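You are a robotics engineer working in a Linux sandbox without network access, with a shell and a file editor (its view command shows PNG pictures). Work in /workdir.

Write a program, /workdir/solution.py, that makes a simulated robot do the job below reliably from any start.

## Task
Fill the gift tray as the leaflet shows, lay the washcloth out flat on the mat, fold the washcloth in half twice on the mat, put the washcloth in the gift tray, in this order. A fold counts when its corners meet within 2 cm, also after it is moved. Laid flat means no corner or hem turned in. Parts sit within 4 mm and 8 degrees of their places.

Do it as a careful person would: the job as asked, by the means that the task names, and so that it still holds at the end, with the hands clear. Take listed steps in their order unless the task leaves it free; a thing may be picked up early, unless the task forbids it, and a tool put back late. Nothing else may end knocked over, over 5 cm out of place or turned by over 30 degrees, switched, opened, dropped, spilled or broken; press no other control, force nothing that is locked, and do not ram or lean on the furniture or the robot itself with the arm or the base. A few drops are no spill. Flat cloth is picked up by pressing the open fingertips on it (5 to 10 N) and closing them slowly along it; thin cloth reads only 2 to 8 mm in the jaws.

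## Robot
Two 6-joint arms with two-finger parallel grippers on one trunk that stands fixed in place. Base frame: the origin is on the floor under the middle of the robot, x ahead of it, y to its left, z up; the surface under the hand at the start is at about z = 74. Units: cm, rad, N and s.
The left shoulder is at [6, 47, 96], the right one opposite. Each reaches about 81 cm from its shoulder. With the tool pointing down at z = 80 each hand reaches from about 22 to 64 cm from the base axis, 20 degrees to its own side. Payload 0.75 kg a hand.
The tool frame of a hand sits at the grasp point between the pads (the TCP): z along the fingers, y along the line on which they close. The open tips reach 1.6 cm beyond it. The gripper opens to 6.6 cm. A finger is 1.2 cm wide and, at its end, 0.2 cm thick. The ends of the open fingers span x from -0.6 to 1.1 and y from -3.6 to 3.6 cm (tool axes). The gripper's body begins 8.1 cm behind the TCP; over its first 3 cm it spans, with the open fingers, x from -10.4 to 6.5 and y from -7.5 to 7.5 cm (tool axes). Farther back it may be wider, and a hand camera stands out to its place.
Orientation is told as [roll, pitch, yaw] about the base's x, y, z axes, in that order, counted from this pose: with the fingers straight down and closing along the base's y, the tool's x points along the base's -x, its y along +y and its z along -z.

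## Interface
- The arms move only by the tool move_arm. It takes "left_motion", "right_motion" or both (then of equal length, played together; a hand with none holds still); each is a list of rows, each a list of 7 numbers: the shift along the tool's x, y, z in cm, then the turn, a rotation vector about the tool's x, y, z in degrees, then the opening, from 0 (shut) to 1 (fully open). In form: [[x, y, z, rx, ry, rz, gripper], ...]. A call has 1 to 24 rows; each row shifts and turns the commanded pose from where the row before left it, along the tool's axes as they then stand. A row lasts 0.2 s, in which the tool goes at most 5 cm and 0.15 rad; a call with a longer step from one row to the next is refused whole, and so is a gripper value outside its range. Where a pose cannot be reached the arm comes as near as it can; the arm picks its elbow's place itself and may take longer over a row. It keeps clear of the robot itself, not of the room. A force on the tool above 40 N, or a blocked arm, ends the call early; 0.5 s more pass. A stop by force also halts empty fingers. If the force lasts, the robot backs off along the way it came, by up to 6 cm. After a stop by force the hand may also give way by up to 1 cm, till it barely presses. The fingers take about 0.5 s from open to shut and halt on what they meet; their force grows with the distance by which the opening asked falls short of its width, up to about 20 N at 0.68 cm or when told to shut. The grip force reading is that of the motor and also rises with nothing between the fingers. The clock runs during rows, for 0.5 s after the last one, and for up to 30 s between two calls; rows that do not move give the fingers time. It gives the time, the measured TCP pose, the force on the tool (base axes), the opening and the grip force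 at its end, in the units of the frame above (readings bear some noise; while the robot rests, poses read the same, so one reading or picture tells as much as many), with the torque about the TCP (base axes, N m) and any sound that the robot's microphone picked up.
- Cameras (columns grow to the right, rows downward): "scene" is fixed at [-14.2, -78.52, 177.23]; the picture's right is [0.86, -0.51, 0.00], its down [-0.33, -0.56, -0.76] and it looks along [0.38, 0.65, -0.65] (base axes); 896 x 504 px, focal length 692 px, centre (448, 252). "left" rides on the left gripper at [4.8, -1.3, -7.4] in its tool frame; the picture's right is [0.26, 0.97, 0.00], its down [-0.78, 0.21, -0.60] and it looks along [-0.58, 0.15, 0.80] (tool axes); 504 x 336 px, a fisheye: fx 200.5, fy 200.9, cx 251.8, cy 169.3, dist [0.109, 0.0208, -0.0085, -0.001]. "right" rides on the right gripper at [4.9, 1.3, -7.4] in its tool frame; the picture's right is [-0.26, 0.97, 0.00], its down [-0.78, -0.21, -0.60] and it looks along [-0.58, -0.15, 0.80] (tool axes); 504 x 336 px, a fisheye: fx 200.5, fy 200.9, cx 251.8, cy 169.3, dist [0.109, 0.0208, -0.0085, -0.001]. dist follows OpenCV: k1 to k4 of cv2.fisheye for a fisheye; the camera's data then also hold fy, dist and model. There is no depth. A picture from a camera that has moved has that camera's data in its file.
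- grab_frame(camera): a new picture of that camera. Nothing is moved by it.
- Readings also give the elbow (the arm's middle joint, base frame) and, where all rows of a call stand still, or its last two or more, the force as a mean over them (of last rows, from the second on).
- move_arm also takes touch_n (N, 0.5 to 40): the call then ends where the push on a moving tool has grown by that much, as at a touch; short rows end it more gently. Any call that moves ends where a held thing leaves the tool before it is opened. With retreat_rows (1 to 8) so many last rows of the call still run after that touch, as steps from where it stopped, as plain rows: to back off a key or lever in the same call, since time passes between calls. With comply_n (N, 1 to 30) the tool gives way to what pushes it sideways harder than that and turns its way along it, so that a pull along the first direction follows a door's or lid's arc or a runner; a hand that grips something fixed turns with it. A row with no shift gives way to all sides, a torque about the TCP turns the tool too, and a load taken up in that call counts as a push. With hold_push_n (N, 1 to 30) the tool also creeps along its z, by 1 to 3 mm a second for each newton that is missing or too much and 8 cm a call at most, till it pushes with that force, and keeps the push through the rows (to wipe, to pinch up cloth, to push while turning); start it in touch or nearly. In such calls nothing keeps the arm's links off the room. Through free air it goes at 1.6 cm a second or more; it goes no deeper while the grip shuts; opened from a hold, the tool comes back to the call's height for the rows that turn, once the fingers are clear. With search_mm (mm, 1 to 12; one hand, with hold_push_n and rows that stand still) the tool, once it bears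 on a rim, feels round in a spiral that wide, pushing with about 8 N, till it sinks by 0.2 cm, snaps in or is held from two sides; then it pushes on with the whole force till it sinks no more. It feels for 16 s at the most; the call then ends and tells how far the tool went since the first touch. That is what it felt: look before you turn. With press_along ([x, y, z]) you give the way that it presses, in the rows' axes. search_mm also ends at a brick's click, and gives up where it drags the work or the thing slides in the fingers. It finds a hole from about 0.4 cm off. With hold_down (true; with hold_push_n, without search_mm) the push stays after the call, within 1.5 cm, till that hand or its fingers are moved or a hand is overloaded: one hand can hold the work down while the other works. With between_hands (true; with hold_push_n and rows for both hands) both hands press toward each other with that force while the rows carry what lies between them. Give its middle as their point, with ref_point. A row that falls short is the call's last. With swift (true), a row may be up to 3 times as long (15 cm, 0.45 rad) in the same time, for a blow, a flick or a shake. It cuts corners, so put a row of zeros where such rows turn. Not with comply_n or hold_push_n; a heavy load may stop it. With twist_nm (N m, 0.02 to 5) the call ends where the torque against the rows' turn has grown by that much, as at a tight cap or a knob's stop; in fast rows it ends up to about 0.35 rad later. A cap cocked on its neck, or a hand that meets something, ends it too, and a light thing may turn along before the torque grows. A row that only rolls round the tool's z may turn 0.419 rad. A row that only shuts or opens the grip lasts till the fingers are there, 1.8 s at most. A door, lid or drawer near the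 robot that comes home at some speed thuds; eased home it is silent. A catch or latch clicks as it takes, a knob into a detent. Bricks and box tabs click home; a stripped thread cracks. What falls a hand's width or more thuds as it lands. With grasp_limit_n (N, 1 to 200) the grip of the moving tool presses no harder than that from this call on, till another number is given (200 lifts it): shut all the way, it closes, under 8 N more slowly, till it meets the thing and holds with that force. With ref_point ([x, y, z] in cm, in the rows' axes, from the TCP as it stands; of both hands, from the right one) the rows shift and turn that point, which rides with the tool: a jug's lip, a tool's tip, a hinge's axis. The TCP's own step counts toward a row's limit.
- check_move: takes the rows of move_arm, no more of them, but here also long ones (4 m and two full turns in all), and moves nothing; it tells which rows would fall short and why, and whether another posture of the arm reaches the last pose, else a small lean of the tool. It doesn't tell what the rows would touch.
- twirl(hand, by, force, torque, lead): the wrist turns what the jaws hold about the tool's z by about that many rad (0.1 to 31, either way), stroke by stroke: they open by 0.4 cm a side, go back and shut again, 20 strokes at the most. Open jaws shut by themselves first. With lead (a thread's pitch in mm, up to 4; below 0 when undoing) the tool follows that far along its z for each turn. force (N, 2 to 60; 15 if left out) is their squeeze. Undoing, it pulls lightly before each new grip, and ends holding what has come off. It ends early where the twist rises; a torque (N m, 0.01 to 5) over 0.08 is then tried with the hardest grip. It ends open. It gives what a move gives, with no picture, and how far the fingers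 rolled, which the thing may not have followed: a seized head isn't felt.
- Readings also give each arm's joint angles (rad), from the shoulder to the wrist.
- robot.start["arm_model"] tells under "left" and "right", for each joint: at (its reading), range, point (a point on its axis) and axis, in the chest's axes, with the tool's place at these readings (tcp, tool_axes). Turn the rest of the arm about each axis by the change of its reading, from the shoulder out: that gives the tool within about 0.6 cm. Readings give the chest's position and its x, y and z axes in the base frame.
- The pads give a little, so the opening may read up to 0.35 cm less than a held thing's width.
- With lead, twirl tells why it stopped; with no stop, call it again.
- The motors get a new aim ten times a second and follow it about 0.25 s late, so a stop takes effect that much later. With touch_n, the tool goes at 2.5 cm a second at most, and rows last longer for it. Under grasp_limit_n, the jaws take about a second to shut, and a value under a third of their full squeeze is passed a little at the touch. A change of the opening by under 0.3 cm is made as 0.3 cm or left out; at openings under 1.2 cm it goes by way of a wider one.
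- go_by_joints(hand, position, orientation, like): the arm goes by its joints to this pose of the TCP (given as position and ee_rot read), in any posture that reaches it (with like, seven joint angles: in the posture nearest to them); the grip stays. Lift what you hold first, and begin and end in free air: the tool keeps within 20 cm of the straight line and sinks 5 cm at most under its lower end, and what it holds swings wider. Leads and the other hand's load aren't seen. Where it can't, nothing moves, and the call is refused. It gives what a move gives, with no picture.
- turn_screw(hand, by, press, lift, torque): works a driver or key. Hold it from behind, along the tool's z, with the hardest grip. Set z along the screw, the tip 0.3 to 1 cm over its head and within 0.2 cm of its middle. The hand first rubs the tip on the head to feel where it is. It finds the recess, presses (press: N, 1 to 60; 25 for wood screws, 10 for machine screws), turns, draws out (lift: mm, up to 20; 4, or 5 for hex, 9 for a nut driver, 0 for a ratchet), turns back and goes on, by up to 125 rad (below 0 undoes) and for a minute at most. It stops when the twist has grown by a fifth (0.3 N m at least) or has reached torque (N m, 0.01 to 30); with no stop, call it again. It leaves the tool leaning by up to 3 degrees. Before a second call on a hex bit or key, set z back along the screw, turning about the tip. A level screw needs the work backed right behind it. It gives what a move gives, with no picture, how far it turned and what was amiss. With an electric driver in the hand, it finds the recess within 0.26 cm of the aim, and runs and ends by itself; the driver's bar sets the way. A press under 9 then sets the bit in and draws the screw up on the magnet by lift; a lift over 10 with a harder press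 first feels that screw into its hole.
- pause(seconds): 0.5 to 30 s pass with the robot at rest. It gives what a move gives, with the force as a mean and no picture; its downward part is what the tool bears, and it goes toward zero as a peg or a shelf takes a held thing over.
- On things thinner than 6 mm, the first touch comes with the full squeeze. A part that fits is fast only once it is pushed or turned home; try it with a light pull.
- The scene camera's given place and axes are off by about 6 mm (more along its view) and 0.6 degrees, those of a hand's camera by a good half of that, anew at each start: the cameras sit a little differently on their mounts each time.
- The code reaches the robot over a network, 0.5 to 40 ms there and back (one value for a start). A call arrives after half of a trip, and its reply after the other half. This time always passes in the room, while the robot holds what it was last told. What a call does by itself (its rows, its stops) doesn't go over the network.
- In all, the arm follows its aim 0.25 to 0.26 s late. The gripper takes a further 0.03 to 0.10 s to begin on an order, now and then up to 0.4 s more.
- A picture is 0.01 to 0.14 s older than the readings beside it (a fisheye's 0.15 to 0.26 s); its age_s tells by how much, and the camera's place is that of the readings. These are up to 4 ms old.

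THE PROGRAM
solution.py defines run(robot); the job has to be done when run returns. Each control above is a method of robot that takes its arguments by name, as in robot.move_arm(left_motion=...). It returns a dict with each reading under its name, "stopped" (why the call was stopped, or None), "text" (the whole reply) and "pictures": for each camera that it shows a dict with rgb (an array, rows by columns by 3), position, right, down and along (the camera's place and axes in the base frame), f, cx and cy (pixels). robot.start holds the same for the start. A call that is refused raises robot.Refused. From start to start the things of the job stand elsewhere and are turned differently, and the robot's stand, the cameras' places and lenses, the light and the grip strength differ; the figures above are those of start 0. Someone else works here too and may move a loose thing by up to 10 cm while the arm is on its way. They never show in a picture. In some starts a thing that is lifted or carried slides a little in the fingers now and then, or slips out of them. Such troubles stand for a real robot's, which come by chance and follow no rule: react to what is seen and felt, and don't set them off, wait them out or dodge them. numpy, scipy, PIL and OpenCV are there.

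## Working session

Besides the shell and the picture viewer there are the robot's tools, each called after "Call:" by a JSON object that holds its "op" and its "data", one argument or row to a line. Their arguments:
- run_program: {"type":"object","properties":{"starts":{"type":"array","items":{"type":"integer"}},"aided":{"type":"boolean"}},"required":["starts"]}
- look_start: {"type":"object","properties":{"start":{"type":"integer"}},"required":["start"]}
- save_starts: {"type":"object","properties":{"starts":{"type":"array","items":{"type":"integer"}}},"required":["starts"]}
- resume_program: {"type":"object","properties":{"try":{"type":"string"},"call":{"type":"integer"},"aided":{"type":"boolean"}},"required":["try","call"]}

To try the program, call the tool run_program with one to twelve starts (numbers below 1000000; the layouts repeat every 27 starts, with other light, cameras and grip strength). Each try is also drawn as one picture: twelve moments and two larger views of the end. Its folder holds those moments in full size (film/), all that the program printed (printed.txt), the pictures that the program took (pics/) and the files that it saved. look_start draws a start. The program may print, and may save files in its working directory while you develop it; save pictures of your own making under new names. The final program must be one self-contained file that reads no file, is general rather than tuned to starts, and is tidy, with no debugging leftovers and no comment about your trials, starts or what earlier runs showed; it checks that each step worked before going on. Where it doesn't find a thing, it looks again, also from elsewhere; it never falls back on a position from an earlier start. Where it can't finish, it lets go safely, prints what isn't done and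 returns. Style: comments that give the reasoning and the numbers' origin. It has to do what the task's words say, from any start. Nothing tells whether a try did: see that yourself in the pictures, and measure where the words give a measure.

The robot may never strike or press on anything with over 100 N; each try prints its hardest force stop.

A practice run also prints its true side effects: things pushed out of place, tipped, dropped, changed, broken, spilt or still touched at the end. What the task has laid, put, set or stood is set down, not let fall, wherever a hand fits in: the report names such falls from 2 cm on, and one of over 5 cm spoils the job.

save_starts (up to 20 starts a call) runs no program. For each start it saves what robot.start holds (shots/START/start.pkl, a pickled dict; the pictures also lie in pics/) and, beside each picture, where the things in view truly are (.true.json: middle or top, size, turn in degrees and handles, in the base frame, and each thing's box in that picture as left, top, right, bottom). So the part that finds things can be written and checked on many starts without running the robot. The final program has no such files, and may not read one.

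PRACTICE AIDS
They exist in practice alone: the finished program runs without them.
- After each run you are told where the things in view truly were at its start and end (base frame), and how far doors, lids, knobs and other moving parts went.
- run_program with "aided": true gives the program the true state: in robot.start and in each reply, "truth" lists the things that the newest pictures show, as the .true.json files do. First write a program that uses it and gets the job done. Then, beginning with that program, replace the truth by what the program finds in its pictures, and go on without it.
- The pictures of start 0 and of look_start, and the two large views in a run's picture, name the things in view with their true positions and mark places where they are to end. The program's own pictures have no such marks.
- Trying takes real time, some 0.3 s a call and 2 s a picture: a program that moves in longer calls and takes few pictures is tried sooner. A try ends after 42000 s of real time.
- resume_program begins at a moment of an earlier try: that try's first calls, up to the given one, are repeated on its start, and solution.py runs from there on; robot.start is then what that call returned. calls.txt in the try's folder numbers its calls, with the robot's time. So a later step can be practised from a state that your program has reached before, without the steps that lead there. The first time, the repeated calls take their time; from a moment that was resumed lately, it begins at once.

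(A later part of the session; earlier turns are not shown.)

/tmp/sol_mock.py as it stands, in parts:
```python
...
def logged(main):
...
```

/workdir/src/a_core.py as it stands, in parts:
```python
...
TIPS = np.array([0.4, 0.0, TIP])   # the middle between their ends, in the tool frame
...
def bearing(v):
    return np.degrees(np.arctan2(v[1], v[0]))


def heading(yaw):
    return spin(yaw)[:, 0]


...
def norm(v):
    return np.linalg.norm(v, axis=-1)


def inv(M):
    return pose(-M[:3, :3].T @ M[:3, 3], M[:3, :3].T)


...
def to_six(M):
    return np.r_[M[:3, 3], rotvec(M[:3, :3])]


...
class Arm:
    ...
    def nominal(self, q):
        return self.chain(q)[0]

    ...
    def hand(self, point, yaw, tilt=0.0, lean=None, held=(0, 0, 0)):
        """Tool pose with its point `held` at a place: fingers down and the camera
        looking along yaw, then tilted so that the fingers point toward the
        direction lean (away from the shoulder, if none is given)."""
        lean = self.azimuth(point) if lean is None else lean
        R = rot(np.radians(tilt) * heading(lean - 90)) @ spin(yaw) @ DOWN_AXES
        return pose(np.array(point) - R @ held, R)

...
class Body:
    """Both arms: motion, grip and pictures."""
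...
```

```bash
cd /workdir && cat src/g_outline.py src/h_spread.py
```

```text
# ---------------------------------------------------------------------------
# The cloth as seen from above
# ---------------------------------------------------------------------------

CLOTH_SIDE = 29.7   # measured on the flat cloth
CELL = 0.2          # the size of a pixel on the table, seen from 40 cm


def cloth_hull(views, area):
    """Points that all pictures show as cloth: the room that it may take."""
    layers = []
    for z in TABLE + np.array([0.5, 2.0, 3.5, 5.0]):
        grid = level_grid(*area, 1.0, z)
        seen, cloth = (sum(view.at(image(view), grid) for view in views) for image in
                       (lambda view: view.clear, lambda view: view.mask("cloth")))
        layers.append(grid[(seen > 1.5) & (cloth > 0.7 * seen)])
    return np.vstack(layers)


class Tip:
    """A convex corner of the outline: its number on the outline, its place, the
    direction in which it points and its angles (degrees) at 2.5 and 6 cm from it."""

    def __init__(self, index, point, outward, angles):
        self.index, self.point, self.outward, self.angles = index, point, outward, angles
        # A true corner of the cloth is square at both distances.
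        self.squareness = np.exp(-np.sum(((np.array(angles) - 90) / (28, 35)) ** 2))


class Outline:
    """The largest patch of a level plane that no picture shows as anything but cloth.
    A part that stands up hides ground from one side only, so two sides give its footprint."""

    def __init__(self, views, area, z=MAT_TOP + 0.25):
        grid = level_grid(*area, CELL, z)
        shown = np.array([view.at(view.clear, grid) > 0.99 for view in views])
        cloth = np.where(shown, [view.at(view.mask("cloth"), grid) for view in views], 1.0).min(0)
        seen = shown.any(0)
        patch = cv2.morphologyEx(np.uint8((cloth > 0.5) & seen), cv2.MORPH_CLOSE, disc(2))
        patch = cv2.morphologyEx(patch, cv2.MORPH_OPEN, disc(1))
        contours = cv2.findContours(patch, cv2.RETR_EXTERNAL, cv2.CHAIN_APPROX_NONE)[0]
        contour = max(contours, key=cv2.contourArea, default=np.zeros((1, 1, 2), np.int32))
        self.area = cv2.contourArea(contour) * CELL ** 2
        columns, rows = contour[:, 0].T
        # Evenly spaced points, anticlockwise, and whether the pictures show what lies beyond each.
        points = gaussian_filter1d(grid[rows, columns], 1.2, axis=0, mode="wrap")
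        lengths = np.cumsum(norm(points - np.roll(points, 1, axis=0)))
        marks = np.arange(0, lengths[-1] + 1e-9, CELL)
        self.points = np.array([np.interp(marks, lengths, axis) for axis in points.T]).T
        open_view = cv2.erode(np.uint8(seen), disc(2), borderValue=0)
        self.real = np.interp(marks, lengths, open_view[rows, columns]) > 0.99
        self.middle = self.points.mean(0)

    def angles(self, distance):
        """The inner angle at each point, between the points so far before and after it."""
        before, after = (np.roll(self.points, int(way * distance / CELL), axis=0) - self.points for way in (1, -1))
        return np.degrees(np.arctan2(np.cross(after, before)[:, 2], (before * after).sum(1))) % 360, unit(unit(before) + unit(after))

    def tips(self):
        (near, inward), (far, _) = self.angles(2.5), self.angles(6.0)
        span = int(2.5 / CELL)
        sharpest = minimum_filter1d(near, 2 * span + 1, mode="wrap")
        whole = minimum_filter1d(self.real, 2 * span + 1, mode="wrap")
        return [Tip(k, self.points[k], -inward[k], (near[k], far[k]))
                for k in np.flatnonzero((near == sharpest) & (near < 140) & whole)]

    def hems(self, step):
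        """Points at even steps along the outline, as tips that are not square at all."""
        along = unit(np.roll(self.points, -8, axis=0) - np.roll(self.points, 8, axis=0))
        return [Tip(k, self.points[k], np.cross(along[k], UP), (180, 180))
                for k in range(0, len(self.points), int(step / CELL)) if self.real[k]]

    def bulge(self, first, second):
        """How far the outline stands out, and in, from the straight line between two of
        its points, going anticlockwise from the first."""
        part = np.roll(self.points, -first, axis=0)[:(second - first) % len(self.points) + 1]
        beside = np.cross(part - part[0], unit(part[-1] - part[0]))[:, 2]
        return beside.max(), -beside.min()

    def chord(self, outward, length):
        """The middle of the foremost line across a corner that is so long, and how far
        behind the corner's tip it lies: half its length, if the corner is square and single."""
        aside = np.cross(UP, outward)
        points = self.points[np.argsort(-self.points @ outward)]
        low, high = np.minimum.accumulate(points @ aside), np.maximum.accumulate(points @ aside)
        k = np.argmax(high - low >= length)
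        return points[k] + ((low[k] + high[k]) / 2 - points[k] @ aside) * aside, (points[0] - points[k]) @ outward

    def box(self):
        """The corners of the four-sided figure whose sides fit the outline, anticlockwise,
        and the farthest that the outline strays from it."""
        corners = cv2.boxPoints(cv2.minAreaRect(np.float32(self.points[:, :2]))).astype(float)
        corners = corners[np.argsort([bearing(corner - corners.mean(0)) for corner in corners])]
        points = self.points[:, :2]
        for _ in range(3):
            along = unit(np.roll(corners, -1, axis=0) - corners)
            normals = np.c_[along[:, 1], -along[:, 0]]
            beside = points @ normals.T - (corners * normals).sum(1)
            lines = []
            for side in range(4):
                own = points[(beside.argmax(1) == side) & self.real]
                own = own if len(own) > 5 else corners[[side, (side + 1) % 4]]
                dx, dy, x, y = cv2.fitLine(np.float32(own), cv2.DIST_HUBER, 0.3, 0.01, 0.01).ravel()
                lines.append(np.cross([x, y, 1.0], [x + dx, y + dy, 1.0]))
            crossings = np.cross(np.roll(lines, 1, axis=0), lines)
            corners = crossings[:, :2] / np.where(np.abs(crossings[:, 2:]) < 1e-6, 1e-6, crossings[:, 2:])
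        stray = max(np.abs(beside.max(1)).max(), cdist(corners, points).min(1).max() - 0.4)
        return np.c_[corners, np.full(4, self.points[0, 2])], stray


# ---------------------------------------------------------------------------
# Laying the cloth out flat
# ---------------------------------------------------------------------------

CLOTH_LAYER = 0.25   # one layer, as the jaws read it
HOVER = 11.0         # from this height the camera sees 4 cm round the fingertips' aim
PRESS = 0.8          # the arm gives by 1 cm to 8 N, so an aim this deep presses with 6 N
PINCH = 4.0          # the opening before a pinch; it takes up about half as much cloth


def tips_of(M):
    return apply(M, TIPS)


def level(v):
    return np.asarray(v) * (1, 1, 0)


class Pinch:
    """A way to pinch a tip: the hand's yaw and pose, and how far inside the tip it aims."""

    def __init__(self, tip, yaw, inset, tool, cost):
        self.tip, self.yaw, self.inset, self.tool, self.cost = tip, yaw, inset, tool, cost


class Spreader(Packer):
    """Cloth that hangs from two points has true corners lowest, and they come to lie
    free when it is laid down trailing. Hung from two neighbouring corners it is a flat
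    sheet. So it is laid again and again, from the two tips that look most like these."""

    def cloth_centre(self):
        """Where the flat cloth is to lie: wholly on the mat, and else between the arms
        and 42 cm ahead, so that its near corners are clear of the robot's plate."""
        x, y = self.mat[:2, 3]
        return np.array([np.clip(42, x - 2.8, x + 2.4), np.clip(0, y - 3, y + 3), MAT_TOP])

    def clear_of_things(self, M, opening):
        """Inside the tray, whose place is known to 1 mm, the fingers may come nearer to things."""
        margin = 0.25 if self.in_tray(tips_of(M)) else 0.8
        return not self.clashes(M, hand_solids(opening, margin), self.obstacles())

    def in_tray(self, points):
        return (np.abs(apply(inv(self.things[TRAY].pose), points) - CLOTH_PLACE)[..., :2] < 10).all()

    def hands_meet(self, tools):
        """Whether the hands come within 2 cm, along the line between them, if one or both go to new poses."""
        left, right = (tools.get(arm, arm.tool) for arm in self.arms)
        across = unit(level((left - right)[:3, 3]))
        return (apply(left, HAND_CORNERS) @ across).min() - (apply(right, HAND_CORNERS) @ across).max() < 2

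    def go(self, paths, speed=25.0, **options):
        if not self.move_both(paths, speed, **options):
            raise Lost("a hand was stopped on its way")

    # ---- looking

    def see_cloth(self):
        """Pictures of the cloth's last place, from more sides till all its outline is seen."""
        centre, views = np.r_[self.cloth_at[:2], MAT_TOP], []
        arms = [arm for arm in self.arms if arm.side * centre[1] > -22]
        for arm in self.arms:
            self.rise(arm)
            if arm not in arms:
                self.make_way(arm, pose(centre))
        for turn, ahead in ((90, 0), (0, -10), (0, 9)):
            poses = {arm: arm.viewing(centre + (ahead, 8 * arm.side * (len(arms) - 1), 0), 38, -arm.side * turn, 15, 7)
                     for arm in arms}
            poses = {arm: M for arm, M in poses.items() if M is not None}
            if poses:
                self.go({arm: [M] for arm, M in poses.items()}, openings={arm: FULL_OPEN for arm in poses})
                views += [self.look(arm) for arm in poses]
                outline = Outline(views, ((14, centre[1] - 32), (72, centre[1] + 32)))
                if len(views) > 1 and outline.real.all():
                    break
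        return outline if views else None

    def find_cloth(self):
        """The cloth's outline. If it isn't where it was left, the whole table is searched."""
        for turn in (0, 60, None):
            outline = self.see_cloth()
            # Even heaped or folded twice it covers some 200 square cm.
            if outline and outline.area > 100 and outline.real.mean() > 0.8:
                self.cloth_at = outline.middle
                return outline
            if turn is not None:
                self.cloth_at = Outline(self.survey(turn), self.area()).middle
        raise Trouble("the washcloth was not found")

    def on_mat(self, corners):
        return np.abs(apply(inv(self.mat), corners)[:, :2]).max() < MAT_HALF

    def lies_flat(self, outline):
        """A corner that is turned in strays from the square, and a hem shortens two sides."""
        corners, stray = outline.box()
        sides = norm(corners - np.roll(corners, 1, axis=0))
        say("flat?", sides, round(stray, 2), round(outline.area), corners[:, :2].ravel())
        return outline.real.mean() > 0.9 and stray < 0.9 and np.abs(sides - CLOTH_SIDE).max() < 1.2

    # ---- pinching

    def pinch_pose(self, arm, point, yaw, opening=PINCH):
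        """The most upright pose with the fingertips on a point, or None. Both have to
        touch, so the hand may lean only about the line along which they close."""
        for tilt in sorted(range(-42, 43, 6), key=abs):
            M = Grip(point + UP * 0.6 * abs(np.sin(np.radians(tilt))), yaw + 90, 0, opening, tilt).tool
            if arm.can(raised(M, -PRESS), self.above(arm, M)) and self.clear_of_things(raised(M, 0.4), opening):
                # The wrist needs some roll left for the moves that follow.
                return M if abs(arm.solve(M)[5]) < 2.75 else None
        return None

    @staticmethod
    def above(arm, M):
        return arm.leaning(backed(M, HOVER))

    def inside_tip(self, tip, inset):
        point = tip.point - inset * tip.outward
        return np.r_[point[:2], self.floor(point) + CLOTH_LAYER]

    def pinches(self, arm, tip):
        """The ways in which a hand can pinch a tip, best first. Closing along the tip's
        direction, one finger stays outside and the other draws the tip up between them.
        Closing across it, both have to stand on the cloth. After a miss they aim farther in."""
        found = []
        for turn in range(-180, 180, 30):
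            across = abs(np.sin(np.radians(turn)))
            yaw, inset = bearing(tip.outward) + 90 + turn, 0.5 + 1.6 * across ** 2 + min(self.misses, 2)
            M = self.pinch_pose(arm, self.inside_tip(tip, inset), yaw)
            if M is not None:
                yaw = arm.azimuth(tip.point) + wrap(yaw - arm.azimuth(tip.point))
                found.append(Pinch(tip, yaw, inset, M, 0.5 * across ** 2 + lean_of(M) / 120))
        return sorted(found, key=lambda pinch: pinch.cost)

    def press_and_close(self, targets, depth=PRESS):
        """Presses open fingertips on the cloth and shuts them; returns where they came down."""
        self.go({arm: [backed(M, 1.6)] for arm, M in targets.items()}, 15)
        self.go({arm: [backed(M, 0.9)] for arm, M in targets.items()}, 5)
        self.go({arm: [raised(M, -depth)] for arm, M in targets.items()}, 4, free=False)
        places = {arm: tips_of(arm.tool) for arm in targets}
        forces = [arm.force.copy() for arm in targets]
        self.grip(list(targets), 0)
        say("pinch", *[f"{arm.name} off {places[arm] - tips_of(M)} F {f} w {arm.width} lean {lean_of(M):.0f}" for (arm, M), f in zip(targets.items(), forces)])
        return places

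    def take_tip(self, arm, pinch):
        """From above a tip: sees where it now is, and pinches it."""
        before = pinch.tip
        outline = Outline([self.look(arm)], (before.point[:2] - 11, before.point[:2] + 11))
        # The other hand's pinch draws the cloth along by up to 4 cm. A mere hem is the last choice.
        found = [(norm(tip.point - before.point) + extra, tip) for extra, tips in ((0, outline.tips()), (3.5, outline.hems(0.6)))
                 for tip in tips if tip.outward @ before.outward > 0.5]
        distance, tip = min(found, key=lambda pair: pair[0], default=(np.inf, None))
        if distance > 5.5:
            raise Lost("the cloth's tip is no longer where it was")
        say("tip moved", (tip.point - before.point)[:2], np.round(tip.angles))
        M = self.pinch_pose(arm, self.inside_tip(tip, pinch.inset), pinch.yaw)
        if M is None:
            options = [option for option in self.pinches(arm, tip) if not self.hands_meet({arm: option.tool})]
            if not options:
                raise Lost("the cloth's tip is out of reach")
            M, pinch.yaw = options[0].tool, options[0].yaw
            self.go({arm: [self.above(arm, M)]})
        self.press_and_close({arm: M})
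        if arm.width < CLOTH_LAYER / 2:
            self.misses += 1
            raise Lost(f"the {arm.name} hand missed the cloth")
        return tips_of(M)

    # ---- carrying

    @staticmethod
    def carrying(arm, point, yaw):
        return arm.reaching(point, yaw, 0, TIPS)

    def lay_paths(self, holds, end, way, length, drag):
        """Paths that lay down cloth which hangs so long, with the hands ending round a point.
        `holds` gives each hand's offset and yaw. The hands advance by `drag` more than they sink,
        most of it while the lowest hem lands, so that it is swept back and not turned under."""
        steps = ((-length - drag, length + 2.5), (2.5 - length - drag / 3, length - 2.5), (-3, 3.2), (0, 1.0))
        return {arm: [self.carrying(arm, end + offset + along * way + height * UP, yaw) for along, height in steps]
                for arm, (offset, yaw) in holds.items()}

    def feasible(self, paths):
        return all(arm.can(*path) and all(self.clear_of_things(M, 3.0) for M in path[-2:]) for arm, path in paths.items())

    def release(self, arms, way=np.zeros(3), opening=3.0):
        """Opens the jaws and draws them off the way that the pinched part should fall."""
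        self.grip(arms, opening)
        paths = {arm: [arm.leaning(shifted(arm.tool, way + height * UP), TIPS) for height in (2.5, 11)] for arm in arms}
        for arm, path in paths.items():
            if not arm.can(*path):
                path[:] = [backed(arm.tool, distance) for distance in (2.5, 11)]
        self.move_both(paths, 12)

    def put_down(self):
        """After a mishap, lowers whatever cloth the hands hold before they let go."""
        arms = [arm for arm in self.arms if arm.opening == 0]
        holding = [arm for arm in arms if arm.width > CLOTH_LAYER / 2 and tips_of(arm.tool)[2] > MAT_TOP + 4]
        paths = {}
        for arm in holding:
            x, y = np.clip(tips_of(arm.tool)[:2], self.mat[:2, 3] - (8, 14), self.mat[:2, 3] + 14)
            paths[arm] = [self.carrying(arm, (x, y, MAT_TOP + 3), -arm.side * 45)]
        if paths:
            self.move_both(paths, 12)
        if arms:
            self.release(arms)

    # ---- laying it out with one hand

    def lane(self, arm):
        """Paths for trailing the cloth from one corner, 40 cm long, across free ground
        where both hands can reach it and as near to its place on the mat as that allows."""
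        points, choices = self.obstacles()[::5, :2], []
        goal = self.cloth_centre()
        for x, y, turn in itertools.product((38, 41), np.arange(-12, 13, 3), (15, 30, 45)):
            way = heading(-arm.side * (90 + turn))
            end = np.array([x, y, MAT_TOP]) + 19 * way
            # The cloth is narrow at the hand, and 12 cm to either side farther back.
            room = min(cdist([(end - back * way)[:2]], points).min() - width for back, width in ((0, 4), (15, 11), (27, 12), (39, 5)))
            choices.append((abs(y - goal[1] / 2) + turn / 10 + 3 * max(0.0, -room) + max(0.0, 31 - end[0]), len(choices), end, way))
        for _, _, end, way in sorted(choices):
            paths = self.lay_paths({arm: (0, -arm.side * 45)}, end, way, 37.5, 2)
            if self.feasible(paths):
                return paths, end, way
        raise Trouble("there is no room to lay the washcloth down")

    def lay_from_one(self, arm, pinch):
        paths, end, way = self.lane(arm)
        self.make_way(self.other(arm), pose((0, -arm.side * 30, 0)))
        self.go({arm: [self.above(arm, pinch.tool)]}, openings={arm: PINCH})
        point = self.take_tip(arm, pinch)
        # Straight up at first, so that the cloth is not dragged over its neighbours.
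        self.go({arm: [self.carrying(arm, point + UP * height, pinch.yaw) for height in (3, 24)]}, 15)
        self.cloth_at, self.held = end - 19 * way, [end]
        self.go(paths, 16)
        self.release([arm], way)

    # ---- laying it out with both hands

    def pair_score(self, outline, first, second):
        """How much two tips look like neighbouring corners that have not just been tried."""
        distance = norm(first.point - second.point)
        crooked = min(sum(outline.bulge(a.index, b.index)) for a, b in ((first, second), (second, first)))
        hem = np.exp(-((distance - 29) / 3) ** 2 - (crooked / 3.5) ** 2)
        tried = sum(any(norm(tip.point - point) < 6 for point in self.held) for tip in (first, second))
        return (first.squareness + second.squareness + hem - 0.08 * max(0.0, 25 - distance, distance - 31)
                - (0, 0.15, 1.5)[tried])

    def best_pair(self, outline, options):
        """Pinches for both hands, or None. The tips are to end side by side, and a hand that
        turns against that swing would leave a twist in the cloth."""
        best, chosen = 0.0, None
        pairs = [(self.pair_score(outline, left, right), left, right) for left, right in itertools.permutations(outline.tips(), 2)
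                 if 19 < norm(left.point - right.point) < 38 and (left.point - right.point)[1] > -6]
        for score, left, right in sorted(pairs, key=lambda pair: -pair[0]):
            swing = wrap(90 - bearing(left.point - right.point))
            if score <= best:
                break
            for pinches in itertools.product(options(self.left, left), options(self.right, right)):
                twists = sum(abs(pinch.yaw + swing + 90 * arm.side) > 90 for arm, pinch in zip(self.arms, pinches))
                value = score - sum(pinch.cost for pinch in pinches) / 2 - 0.25 * twists - abs(swing) / 400
                if value > best and not self.hands_meet({arm: pinch.tool for arm, pinch in zip(self.arms, pinches)}):
                    best, chosen = value, pinches
        say("pair", round(best, 2), *[f"{p.tip.point[:2]} sq {p.tip.squareness:.2f} cost {p.cost:.2f}" for p in chosen or ()])
        return chosen

    def abreast(self, middle, span, swing=0.0, yaws=None):
        """Both hands side by side round a point, their line turned by so many degrees."""
        return {arm: [self.carrying(arm, middle + arm.side * span / 2 * heading(90 + swing),
                                    yaws[arm] if yaws else -45 * arm.side)] for arm in self.arms}

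    def span(self):
        return norm(tips_of(self.left.tool) - tips_of(self.right.tool))

    def stretch(self, middle, span):
        """Draws the hands apart till they fall short by 0.8 cm, which takes 3 N."""
        while span < 33 and self.span() > span - 0.8:
            span = max(span + 2.0, 23.0)
            self.go(self.abreast(middle, span), 8, free=False)
            say("stretch", round(span, 1), round(self.span(), 2), self.left.force, self.right.force, self.left.width, self.right.width)
        return self.span() - 0.2

    def lay_from_two(self, pinches):
        pinches, points = dict(zip(self.arms, pinches)), {}
        self.go({arm: [self.above(arm, pinch.tool)] for arm, pinch in pinches.items()}, openings={arm: PINCH for arm in pinches})
        self.held = [pinch.tip.point for pinch in pinches.values()]
        # The tip that is harder to reach comes first, before it is drawn farther away.
        for arm, pinch in sorted(pinches.items(), key=lambda item: -lean_of(item[1].tool)):
            points[arm] = self.take_tip(arm, pinch)
            # A little slack lets the other pinch draw the cloth its way.
            slack = 1.2 * unit(pinches[self.other(arm)].tip.point - points[arm])
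            self.go({arm: [self.carrying(arm, points[arm] + slack + 3 * UP, pinch.yaw)]}, 10)
        line = level(points[self.left] - points[self.right])
        centre, span, swing = self.cloth_centre(), norm(line) - 1.2, wrap(bearing(line) - 90)
        start, top = sum(points.values()) / 2, centre + (-18, 0, 34)
        halfway = self.abreast((start + top) / 2 + 4 * UP, span, swing / 2,
                               {arm: (pinch.yaw - 45 * arm.side) / 2 for arm, pinch in pinches.items()})
        self.go({arm: halfway[arm] + path for arm, path in self.abreast(top, min(span, 33)).items()}, 16)
        span = self.stretch(top, min(span, 33))
        way = np.array([1.0, 0.0, 0.0])
        holds = {arm: (arm.side * span / 2 * heading(90), -45 * arm.side) for arm in self.arms}
        # The pinches have taken up 2.4 cm of the cloth.
        length = CLOTH_SIDE - 2.4
        end = centre + (length - CLOTH_SIDE / 2) * way
        self.cloth_at, self.held = centre, [end + offset + 2 * way for offset, _ in holds.values()]
        self.go(self.lay_paths(holds, end, way, length, 5), 14, free=False)
        self.release(self.arms, way)

    def lay_again(self, outline, afresh):
        """Lays the cloth down anew: from two tips if there are two, or else from one.
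        `afresh` asks for one that is no corner, since cloth that hangs from there opens."""
        known = {}

        def options(arm, tip):
            if (arm, tip.index) not in known:
                known[arm, tip.index] = self.pinches(arm, tip)
            return known[arm, tip.index]

        pair = None if afresh else self.best_pair(outline, options)
        if pair:
            return self.lay_from_two(pair)
        tips = outline.tips() + outline.hems(8)
        for tip in sorted(tips, key=lambda tip: self.chance.uniform(0, 0.3 + self.misses) + tip.squareness * (1 if afresh else -1)):
            for arm in sorted(self.arms, key=lambda arm: -arm.side * tip.point[1]):
                if options(arm, tip):
                    say("one hand", arm.name, tip.point[:2], round(tip.squareness, 2))
                    return self.lay_from_one(arm, options(arm, tip)[0])
        raise Trouble("the washcloth lies out of reach")
```

```bash
cd /workdir && cat src/i_fold.py; cat dev/t_mock11.py; cat dev/t_e10.py; cat dev/build.sh dev/xc.py dev/log.py
```

```text
# ---------------------------------------------------------------------------
# Folding the cloth and putting it into the tray
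# ---------------------------------------------------------------------------

AHEAD = np.array([1.0, 0.0, 0.0])


def middles_of(corners):
    return (corners + np.roll(corners, 1, axis=0)) / 2


class Folder(Spreader):
    """A fold is made by pinching the cloth on the fold's line and lifting it, so that
    both halves hang down equally long, and laying it down trailing."""

    def __init__(self, robot):
        super().__init__(robot)
        self.cloth_at, self.held, self.misses = None, [], 0
        self.chance = np.random.default_rng(0)

    def easiest_pinch(self, arm, point, closing, opening=PINCH):
        """Of the two yaws that close along a direction, the one with the more upright pose."""
        azimuth = arm.azimuth(point)
        yaws = sorted((azimuth + wrap(bearing(closing) + turn - azimuth) for turn in (90, -90)), key=lambda yaw: abs(yaw - azimuth))
        found = [(self.pinch_pose(arm, point, yaw, opening), yaw) for yaw in yaws]
        return min(((M, yaw) for M, yaw in found if M is not None), key=lambda pair: lean_of(pair[0]), default=None)

    def still_there(self, view, corners):
        """Whether a picture shows the cloth's edges within 0.8 cm of a figure's sides."""
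        x, y, z, dx, dy, _ = polyline(corners, 1.0).T
        points, outward = np.c_[x, y, z], 0.8 * np.c_[dy, -dx, 0 * z]
        shown = (view.at(view.clear, points + outward) > 0.99) & (view.at(view.clear, points - outward) > 0.99)
        right = view.at(view.mask("cloth"), points - outward) - view.at(view.mask("cloth"), points + outward) > 0.5
        say("still there", shown.sum(), right[shown].mean() if shown.any() else None)
        return shown.any() and right[shown].mean() > 0.6

    def pinch_on(self, targets, corners, opening=PINCH, depth=PRESS):
        self.go({arm: [self.above(arm, M)] for arm, M in targets.items()}, openings={arm: opening for arm in targets})
        if not self.still_there(self.look(next(iter(targets))), corners):
            raise Lost("the washcloth is no longer where it was")
        return self.press_and_close(targets, depth)

    def side_pinches(self, corners):
        """Poses and yaws for pinching both side hems in their middles, or None. The half that
        comes to lie on top has the shorter way, so they are 0.8 cm nearer to it."""
        middles, plan = middles_of(corners), {}
        for arm in self.arms:
            k = np.argmax(arm.side * middles[:, 1])
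            inward = unit(middles[k - 2] - middles[k])
            point = np.r_[(middles[k] + 1.5 * inward - 0.8 * AHEAD)[:2], MAT_TOP + CLOTH_LAYER]
            plan[arm] = self.easiest_pinch(arm, point, np.cross(inward, UP))
        return plan if all(plan.values()) else None

    def take_sides(self, corners):
        """Pinches both side hems; returns the middle, span, swing and yaws of the hold."""
        plan = self.side_pinches(corners)
        self.pinch_on({arm: M for arm, (M, _) in plan.items()}, corners)
        if min(arm.width for arm in self.arms) < CLOTH_LAYER:
            raise Lost("a hand missed the washcloth")
        left, right = (tips_of(M) for M, _ in plan.values())
        return (left + right) / 2, norm(left - right), wrap(bearing(left - right) - 90), {arm: yaw for arm, (_, yaw) in plan.items()}

    def slide(self, corners):
        """Slides the flat cloth to its place; it is stiff enough to be pushed."""
        middle, span, swing, yaws = self.take_sides(corners)
        self.cloth_at, self.held = self.cloth_centre(), []
        start = self.abreast(middle + 0.7 * UP, span, swing, yaws)
        end = self.abreast(self.cloth_at + 0.9 * UP, span, 0, {arm: yaw - swing for arm, yaw in yaws.items()})
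        self.go({arm: start[arm] + end[arm] for arm in self.arms}, 5, free=False)
        self.release(self.arms)

    def spread(self):
        """Returns the corners of the cloth, once it lies flat on the mat."""
        best, stalled, slides = 0.0, 0, 0
        for _ in range(30):
            outline = self.find_cloth()
            corners = outline.box()[0]
            flat = self.lies_flat(outline) and self.side_pinches(corners)
            if flat and self.on_mat(corners):
                return corners
            best, stalled = (outline.area, 0) if outline.area > best + 30 else (best, stalled + 1)
            try:
                slides = slides + 1 if flat and slides < 2 else 0
                if slides:
                    self.slide(corners)
                else:
                    self.lay_again(outline, stalled > 3 and best < 780)
                    self.misses = 0
                    if stalled > 3:
                        best, stalled = 0.0, 0
            except Lost as reason:
                say("LOST", reason)
                self.put_down()
        raise Trouble("the washcloth could not be laid out flat")

    def fold_once(self, corners):
        middle, span, swing, yaws = self.take_sides(corners)
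        length = CLOTH_SIDE / 2 - PINCH / 2
        lifts = [self.abreast(middle + height * UP, span, swing, yaws) for height in (3, length + 3)]
        self.go({arm: lifts[0][arm] + lifts[1][arm] for arm in self.arms}, 12, free=False)
        say("lifted", self.left.width, self.right.width)
        # The strip ends as near as the mat allows, where one hand reaches its middle from above.
        end = np.array([max(43.5, self.mat[0, 3] - 3), *self.cloth_centre()[1:]])
        holds = {arm: (arm.side * span / 2 * heading(90), yaws[arm] - swing) for arm in self.arms}
        self.cloth_at = end - 6 * AHEAD
        self.go(self.lay_paths(holds, end, AHEAD, length, 7), 12, free=False)
        self.release(self.arms, AHEAD)

    # ---- the second fold

    @staticmethod
    def strain(arm, point):
        """By how many cm a point is too far for a hand that points straight down, or too near."""
        distance = norm((point - arm.shoulder)[:2])
        return max(0.0, distance - 56, 30 - distance) + 3 * max(0.0, 28 - point[0])

    def sweep_path(self, arm, end, way, yaw, length, drag=20, tilts=(0, 0, 0, 0)):
        steps = ((-length - drag, length + 2.5), (2.5 - length - drag / 4, length - 2.0), (-3, 3.2), (0, 1.0))
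        return [arm.leaning(arm.hand(end + along * way + height * UP, yaw, tilt, bearing(-way), TIPS), TIPS)
                for (along, height), tilt in zip(steps, tilts)]

    def second_folds(self, corners, opening, aside):
        """Ways to drape the strip, easiest first."""
        middles = middles_of(corners)
        k = np.argmin(middles[:, 1])
        along, points, length = unit(middles[k] - middles[k - 2]), self.obstacles()[::3], CLOTH_SIDE / 2 - opening / 2
        choices = []
        for arm, side in itertools.product(self.arms, (1, -1)):
            # The half that leads comes to lie below and has the longer way.
            point = np.r_[(corners.mean(0) - 0.45 * side * along + aside * AHEAD)[:2], MAT_TOP + 2 * CLOTH_LAYER]
            plan = self.easiest_pinch(arm, point, along, opening)
            for turn, x, y in itertools.product(range(-180, 180, 30), (-7, -3.5, 0, 3.5, 7), (-7, -3.5, 0, 3.5, 7)) if plan else ():
                way = spin(turn) @ (side * along)
                centre, outward = self.mat[:3, 3] + (x, y, 0), unit(-way - side * np.cross(UP, way))
                end, corner = centre + 6.5 * way + 0.4 * UP, centre + 9 * outward
                cost = (self.strain(arm, end - (length + 20) * way) / 2 + self.strain(arm, end) + self.strain(self.right, corner)
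                        + lean_of(plan[0]) / 2 + abs(turn) / 90 + norm((x, y)) / 5)
                choices.append((cost, len(choices), arm, plan, plan[1] + turn, end, way, corner, outward))
        for _, _, arm, plan, yaw, end, way, corner, outward in sorted(choices)[:150]:
            lane = apply(inv(upright(*end, bearing(way))), points)
            if (not inside(lane, [box_solid((-length - 24, -10, -9), (3, 10, 20))]).any()
                    and self.feasible({arm: self.sweep_path(arm, end, way, yaw, length)})
                    and self.corner_pinch(corner, outward)):
                return arm, plan, yaw, end, way, corner
        raise Lost("the middle of the folded washcloth is out of reach")

    def fold_again(self, corners, opening=5.0, aside=0.0, depth=1.0):
        """Returns about where the cloth's four corners now lie."""
        arm, (M, first_yaw), yaw, end, way, corner = self.second_folds(corners, opening, aside)
        self.make_way(self.other(arm), pose((0, -arm.side * 30, 0)))
        self.pinch_on({arm: M}, corners, opening, depth)
        if arm.width < 2.5 * CLOTH_LAYER:
            raise Lost("the pinch did not take both layers")
        length = CLOTH_SIDE / 2 - opening / 2
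        self.go({arm: [self.carrying(arm, tips_of(M) + height * UP, first_yaw) for height in (3, length + 3)]}, 12)
        self.cloth_at = end - 6.5 * way
        self.sweep_down(arm, end + aside * AHEAD * 0, way, yaw, length)
        self.release([arm], way)
        return corner

    def sweep_down(self, arm, end, way, yaw, length):
        self.go({arm: self.sweep_path(arm, end, way, yaw, length)}, 12)

    # ---- the corner where the four layers end

    def corner_pinch(self, point, outward):
        return self.easiest_pinch(self.right, point, np.cross(UP, outward), FULL_OPEN)

    def open_corner(self, near):
        corners = self.find_cloth().box()[0]
        k = np.argmin(norm(corners - near))
        return corners[k], unit(corners[k] - corners[k - 2])

    def see_corner(self, corner, outward, floor):
        arm = self.right
        plan = self.corner_pinch(np.r_[(corner - 1.5 * outward)[:2], floor], outward)
        if plan is None:
            raise Lost("the washcloth's corner is out of reach")
        self.make_way(self.left, plan[0])
        self.go({arm: [self.above(arm, plan[0])]}, openings={arm: FULL_OPEN})
        outline = Outline([self.look(arm)], (corner[:2] - 9, corner[:2] + 9), floor + 0.8)
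        if outline.area < 30:
            raise Lost("the washcloth is no longer where it was")
        return outline

    def clamp(self, outline, outward, floor, chord=5.9, height=-0.3, opening=0.0):
        arm = self.right
        middle, depth = outline.chord(outward, chord)
        plan = self.corner_pinch(np.r_[(middle + 0.8 * outward)[:2], floor], outward)
        if plan is None:
            raise Lost("the washcloth's corner is out of reach")
        M, yaw = plan
        self.go({arm: [raised(M, 3.2)]}, 15)
        self.go({arm: [raised(M, 2.4)]}, 5)
        self.go({arm: [raised(M, height)]}, 4, free=False)
        say("clamp", chord, "depth", round(depth, 2), "off", tips_of(arm.tool) - tips_of(M), "F", arm.force, "lean", round(lean_of(M)))
        self.before_closing(tips_of(M), outward)
        self.grip(arm, opening)
        return tips_of(M), yaw, depth

    def before_closing(self, point, outward):
        pass

    def carry_path(self, point, outward, yaw, length, drag):
        steps = ((-length - drag, length + 3.5), (1 - length - drag / 2, length - 1), (-length / 3, length / 2), (-1.0, 2.5), (0, 0.3))
        return [self.carrying(self.right, point + along * outward + height * UP, yaw) for along, height in steps]
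"""Kinematic mock of the cloth loop: reach problems and exceptions."""
import sys,os,time; sys.path.insert(0,'/workdir/dev'); sys.path.insert(0,'/workdir'); os.chdir('/tmp')
import solution as S, numpy as np, traceback, cv2
from mock import Mock
Real=S.Outline
class Fake(Real):
    def __init__(s,poly):
        P=np.c_[poly,np.full(len(poly),74.45)]; P=np.r_[P,P[:1]]; L=np.r_[0,np.cumsum(S.norm(np.diff(P,axis=0)))]; m=np.arange(0,L[-1],S.CELL)
        s.points=S.gaussian_filter1d(np.array([np.interp(m,L,a) for a in P.T]).T,1.2,axis=0,mode='wrap'); s.real=np.ones(len(m),bool); s.middle=s.points.mean(0); s.area=cv2.contourArea(np.float32(poly))
def rect(c,a,b,yaw=0): return S.apply(S.upright(c[0],c[1],74.45,yaw),S.rectangle(0,0,a,b,0))
_rep=S.report; _f1=S.fold_one
for n in [int(a) for a in sys.argv[1:]] or list(S.PLAN):
    S.PLAN.setdefault(n,S.PLAN[1]); 
    m=Mock(S,n); S.LOG=S.Logged(m); S.G=np.eye(4); p=S.Folder(S.LOG); p.mat=S.upright(*S.LOG.truth['mat']['top'],0); S.LIMIT=290
    for a in p.arms: a.lag={1:np.zeros(6),-1:np.zeros(6)}; a.lose_aim()
    T=p.things; T[S.TRAY].settle(S.tpose('tray'),None); 'card rest' in S.LOG.truth and T[S.REST].settle(S.tpose('card rest'),None)
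    sh=p.tray_shift(); T[S.TRAY].settle(S.shifted(T[S.TRAY].pose,sh),None); T[S.INSERT].settle(S.tpose('insert'),None)
    m.held={'left':1.0,'right':1.0}; ev=[f'mat {p.mat[0,3]:.0f},{p.mat[1,3]:.0f}']; t0=time.process_time()
    def look(a): a.view=S.View(m.start['pictures'][a.name],a.tool@a.mount(),a); a.view.balance(np.array([150.,180,150])); return a.view
    p.look=look; p.still_there=lambda *a:True
    st=dict(size=(29.7,29.7,9),at=None,C=np.zeros((4,3)))
    def poly():
        a,b,y=st['size']; return rect(p.cloth_at if st['at'] is None else st['at'],a,b,y)
    S.Outline=lambda *a,**k: Fake(poly()[:,:2])
    S.cloth_truth=lambda:(st['C'].copy(),1.0)
    S.LOG.truth['washcloth']=dict(corners=[[0,0,0]]*4,centre=[0,0,0]); m.tr[:]=[a for a in m.tr if a['name']!='washcloth']
    def report(tag,**k):
        if tag=='before': st['C']=k['box'][[0,0,2,2]]+(0,0,3); st['v']=k['variant']; ev.append(k['variant'])
        if tag=='apex' and st['v']=='V2': st['C'][2:]=k['tips']['left']+(-15,2.2,0)
        if tag in('pressed','down','cshut'): ev.append(f"{tag}{k['leans']}{[np.round(t[:2]).tolist() for t in k['tips'].values()]}")
        if tag=='released': st['size']=(15.3,15.3,0); st['C'][:]=st['C'][2]
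        return _rep(tag,**k)
    S.report=report
    sp=p.span; p.span=lambda:min(sp(),26.6); mb=p.move_both
    def move_both(paths,*a,**k):
        for arm,path in paths.items():
            for M in path:
                if p.clashes(M,S.hand_solids(3,0.2),p.obstacles()): ev.append(f'CLASH{arm.name[0]}{M[:3,3].round()}')
                if arm.meets_plate(M): ev.append(f'PLATE{arm.name[0]}{M[:3,3].round()}')
                if S.apply(M,S.HAND_CORNERS[S.HAND_CORNERS[:,2]<-2])[:,2].min()<74.8: ev.append('LOW')
        r=mb(paths,*a,**k)
        if p.hands_meet({}) and abs(p.left.tool[2,3]-p.right.tool[2,3])<15: ev.append('MEET')
        return r
    p.move_both=move_both
    def after(name,size):
        f=getattr(p,name)
        def g(*a,**k):
            st['at']=None; r=f(*a,**k); st['size']=size or st['size']; return r
        setattr(p,name,g)
    def fold_one(p,c,turned,skew): _f1(p,c,turned,skew); st['size']=(15.3,29.7,90 if turned else 0); st['C']*=0
    S.fold_one=fold_one
    after('slide',(29.7,29.7,1)); after('lay_from_one',(14,33,60)); after('lay_from_two',(29.7,29.7,8))
    p.cloth_at=p.cloth_centre()+(2.5,0,0)
    try: S.cloth_main(p,n)
    except S.TimeUp: pass
    except Exception: ev.append(traceback.format_exc()[-700:])
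    print(n,' '.join(ev).replace('.0',''),'t',round(m.t),'cpu',round(time.process_time()-t0),[e[1]['text'] for e in S.LOG.log if e[0]=='note' and e[1].get('text','')[:4] in('LOST',)],flush=True)
import sys,pickle,numpy as np
from scipy.spatial.distance import cdist
np.set_printoptions(precision=1,suppress=True,linewidth=220)
for run in sys.argv[1:]:
    log=pickle.load(open(f'/workdir/runs/{run}/log.pkl','rb')); print('==',run)
    for name,k,r in log:
        if name!='note': continue
        if k['tag']=='say' and any(w in k['text'] for w in ('LOST','UNFOLD','TEST','Trace','STOP','SHORT')): print('   ',k['n'],k['text'][:150].replace('\n',' '))
        if k['tag']!='state' or k['name'] in('seen','hang','down'): continue
        C=np.array(k['C']); g=cdist(C[:,:2],C[:,:2]); s=f"{k['n']:3d} t{k['time']:.0f} {k['name']:7s}"
        if k['name']=='FLAT': print(s,k['open']); continue
        if k['name']=='fold1':
            o=np.argsort(C[:,1]); d=[]
            for a,b in (o[:2],o[2:]):
                if C[a,2]>C[b,2]: a,b=b,a
                d.append((C[b]-C[a]))
            print(s,*d,round(k['stray'],1)); continue
        if 'way' in k: u=k['way']; ref=k['tip']
        else: u=k['out']; ref=k.get('point',C.mean(0))
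        v=np.cross([0,0,1],u); L=np.c_[(C-ref)@u,(C-ref)@v,C[:,2]-74.2]
        print(s,f"gap {g.max():4.1f}",' '.join(f"({a:.1f} {b:.1f} {c:.1f})" for a,b,c in L),*[f"{key}={np.round(k[key],2) if key not in ('op','var') else k[key]}" for key in ('op','var','w','depth') if key in k])
#!/bin/bash
cd /workdir; cat src/[a-y]_*.py dev/log.py dev/xc.py "$@" > solution.py; python3 -c "import ast;ast.parse(open('solution.py').read())" && python3 -m pyflakes solution.py 2>/dev/null | head
# ---- shared aided helpers ----
LAYOUT = {(37.8,-21.3):0,(40.0,-38.2):1,(42.8,-43.3):2,(38.8,-28.6):3,(55.7,-30.6):4,(45.0,-24.3):5,(36.4,-34.5):6,(44.0,-43.5):7,(47.2,-35.2):8,(44.5,-37.8):9,(44.6,-36.6):10,(34.9,-35.0):11,(55.2,-41.1):12,(52.0,-37.7):13,(40.7,-28.6):14,(43.8,-26.4):15,(46.8,-44.6):16,(45.4,-29.7):17,(37.3,-45.2):18,(37.4,-45.6):19,(45.6,-44.9):20,(45.2,-51.8):21,(45.4,-45.3):22,(44.0,-23.1):23,(54.1,-34.1):24,(39.1,-32.8):25,(44.0,-46.5):26}
def layout():
    c = LOG.truth['gift tray']['centre'][:2]
    return LAYOUT[min(LAYOUT, key=lambda k: norm(np.array(k) - c))]
def near(yaw, to, period=180): return to + wrap(yaw - to, period)
def viewing(arm, point, distance, yaw, tilt=0.0, ahead=8.0):
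    point = np.array(point, float)
    for t in range(int(tilt), 80, 3):
        M = arm.hand(point, yaw, t)
        d = M[:3, :3] @ np.array([-np.sin(np.radians(ahead)), 0, np.cos(np.radians(ahead))])
        M[:3, 3] = point - distance * d - M[:3, :3] @ arm.mount()[:3, 3]
        if arm.solve(M) is not None: return M
    raise Trouble('no view')
def start_aided(robot):
    global G, MAT
    b = Body(robot); MAT, views = calibrate(b)
    LOG.note('cal', mat=MAT, errors={a.name: a.errors for a in b.arms}, mounts={a.name: a.mounts for a in b.arms})
    G = MAT @ inv(upright(*LOG.truth['mat']['top'], 0))
    return b
def scene(b, tag, show=True):
    if b.moved: b.pause()
    b.robot.grab_frame(camera='scene'); w = LOG.truth['washcloth']; LOG.note('scene', name=tag)
    C = apply(G, w['own_corners'])
    if show: say(tag, (C - MAT[:3, 3]).round(1).tolist(), w['lies_open'])
    return C
TN={'tray':'gift tray','insert':'wooden insert','candle':'lavender candle','bottle':'bath salts bottle','lip balm':'lip balm','soap':'honey soap','card':'gift card','card rest':'card rest'}
def tpose(name):
    a = LOG.truth[TN[name]]; return G @ upright(*a['centre'], a['yaw']) @ pose((0, 0, -a['size'][2] / 2))
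def audit(p, tag):
    o = []
    for t in p.known():
        if TN[t.name] in LOG.truth:
            e = to_six(inv(tpose(t.name)) @ t.pose); o.append(f'{t.name[:6]} {e[0]:.2f},{e[1]:.2f},{e[2]:.2f},{np.degrees(e[5]):.0f}d')
    say('audit', tag, ' | '.join(o))
_refit = Bench.refit
def refit(self, thing, view, *a):
    ok = _refit(self, thing, view, *a)
    if TN[thing.name] in LOG.truth and LOG.truth[TN[thing.name]].get('tilt', 0) < 3:
        e = to_six(inv(tpose(thing.name)) @ thing.pose); say('   vs truth', e[:3], round(np.degrees(e[5]), 1))
    return ok
Bench.refit = refit


# ---- development only: logging wrapper ----
import pickle, traceback, time
np.set_printoptions(precision=2, suppress=True, linewidth=200)
class Logged:
    def __init__(s, robot):
        s.r = robot; s.start = robot.start; s.Refused = robot.Refused; s.log = [('start', {}, robot.start)]
        s.truth = {a['name'] + ('_goal' if 'top' in a and a['name'] == 'gift tray' else ''): a for a in robot.start.get('truth') or []}
        s.time = 0; s.n = 0
    def __getattr__(s, name):
        f = getattr(s.r, name)
        def g(**k):
            r = f(**k); s.n += 1; s.log.append((name, k, r)); s.time = r.get('time', s.time)
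            for a in r.get('truth') or []:
                s.truth[a['name'] + ('_goal' if 'top' in a and a['name'] == 'gift tray' else '')] = a
            if r.get('stopped'): s.note('say', text='STOP ' + str(r['stopped']))
            if 'out of reach' in r['text']: s.note('say', text='SHORT ' + str([l for l in r['text'].split(chr(10)) if 'out of reach' in l]))
            return r
        return g
    def note(s, tag, **k): s.log.append(('note', dict(tag=tag, n=s.n, time=s.time, **k), {}))
    def save(s): pickle.dump(s.log, open('log.pkl', 'wb'))
LOG = None
_look = Body.look
def _logged_look(self, arm):
    v = _look(self, arm)
    LOG.note('view', arm=arm.name, q=v.q, errors=arm.errors.copy(), mounts=list(arm.mounts), width=arm.width, camera=v.camera, tool=v.tool, colour=self.table_colour[arm.name])
    return v
Body.look = _logged_look
def say(*a): LOG.note('say', text=' '.join(map(str, a)))
def logged(main):
    def run(robot):
        global LOG
        LOG = Logged(robot); t0 = time.time()
        try: main(LOG)
        except Exception as e: LOG.note('say', text=traceback.format_exc()); print('EXC', repr(e))
        finally:
            LOG.save(); print('sim', LOG.time, 'real', round(time.time() - t0), 'cpu', round(time.process_time()))
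    return run
def TP(name):
    a = LOG.truth[name]; return upright(*a['centre'], a.get('yaw', 0))
```

```bash
cd /workdir && cat > dev/p1.py <<'EOF'
def main(robot):
    b = Body(robot)
    def rows(arm, Ms):
        out, before = [], arm.nominal(arm.q)
        for M in Ms:
            s = to_six(inv(before) @ M); before = M; out.append([*map(float, s[:3]), *map(float, np.degrees(s[3:])), W / 6.6])
        return out
    for W in (4.6,):
      for look in (1, -1):
        for scoop in (0, 14):
          for span in (9, 10.5, 12):
            res = []
            for lean in ((4, 8, 12, 16, 20, 24) if look == 1 else (12, 18, 24, 30)):
                mot = {}
                for arm in b.arms:
                    aside = -arm.side * heading(90); v = scoop * heading(0) + lean * aside
                    P = lambda s, f: arm.hand(np.array([40, arm.side * s / 2, 80.0]), arm.side * 90 * f, norm(v), bearing(v), TIPS)
                    mot[arm.name + '_motion'] = rows(arm, [P(36, 0), P(30, look), P(span, look)])
                r = robot.check_move(**mot); t = r['text']
                res.append(f"{lean}:{'ok' if 'other' not in t and 'short' not in t else 'X'}")
                if span == 9 and scoop == 0 and look == 1 and lean in (4, 24): print(t[:500])
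            print(look, scoop, span, *res)
run = logged(main)
EOF
dev/build.sh dev/p1.py
```

```text
(no output)
```

Call:
{"op": "run_program", "data": {
  "starts": [0],
  "aided": true
}}

```text
start 0: the program ran to its end; ended at 0 s after 60 calls; force stops 0; side effects: none; picture: runs/021_start0/film.png
truly, at the start (base frame, cm): gift tray middle [37.8, -21.3, 75.3], turned -111.0 degrees; wooden insert middle [23.1, 39.9, 75.5], turned -87.0 degrees; lavender candle middle [29.2, -22.8, 77.1], turned -111.0 degrees; bath salts bottle middle [39.9, -17.3, 78.2], turned -111.0 degrees; lip balm middle [36.6, -25.7, 77.8], turned -111.0 degrees; honey soap middle [32.2, -14.8, 77.1], turned -103.0 degrees; gift card middle [31.5, 41.1, 78.3], turned -108.0 degrees; washcloth middle [54.1, 40.4, 76.0], its own corners [[51.6, 42.2, 74.3], [49.6, 26.5, 74.5], [63.5, 39.9, 74.3], [60.8, 49.1, 74.3]], 35% lying open; mat top [39.4, 9.0, 74.2], turned -90.0 degrees; gift tray top [34.7, -20.1, 74.6], turned -111.0 degrees; card rest middle [31.5, 41.1, 75.3], turned -108.0 degrees; leaflet middle [69.9, 15.7, 87.3], turned -83.0 degrees
truly, at the end (base frame, cm): gift tray middle [37.8, -21.3, 75.3], turned -111.0 degrees; wooden insert middle [23.1, 39.9, 75.5], turned -87.0 degrees; lavender candle middle [29.2, -22.8, 77.1], turned -111.0 degrees; bath salts bottle middle [39.9, -17.3, 78.2], turned -111.0 degrees; lip balm middle [36.6, -25.7, 77.8], turned -111.0 degrees; honey soap middle [32.2, -14.8, 77.1], turned -103.0 degrees; gift card middle [31.5, 41.1, 78.3], turned -108.0 degrees; washcloth middle [54.1, 40.4, 76.0], its own corners [[51.6, 42.2, 74.3], [49.6, 26.5, 74.5], [63.5, 39.9, 74.3], [60.8, 49.1, 74.3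]], 35% lying open; mat top [39.4, 9.0, 74.2], turned -90.0 degrees; gift tray top [34.7, -20.1, 74.6], turned -111.0 degrees; card rest middle [31.5, 41.1, 75.3], turned -108.0 degrees; leaflet middle [69.9, 15.7, 87.3], turned -83.0 degrees
every row is in reach
every row is in reach
1 0 9 4:ok 8:ok 12:ok 16:ok 20:ok 24:ok
1 0 10.5 4:ok 8:ok 12:ok 16:ok 20:ok 24:ok
1 0 12 4:ok 8:ok 12:ok 16:ok 20:ok 24:ok
1 14 9 4:ok 8:ok 12:ok 16:ok 20:ok 24:ok
1 14 10.5 4:ok 8:ok 12:ok 16:ok 20:ok 24:ok
1 14 12 4:ok 8:ok 12:ok 16:ok 20:ok 24:ok
-1 0 9 12:X 18:ok 24:ok 30:ok
-1 0 10.5 12:ok 18:ok 24:ok 30:ok
-1 0 12 12:ok 18:ok 24:ok 30:ok
-1 14 9 12:X 18:ok 24:ok 30:ok
-1 14 10.5 12:ok 18:ok 24:ok 30:ok
-1 14 12 12:ok 18:ok 24:ok 30:ok
sim 0 real 23 cpu 1
```

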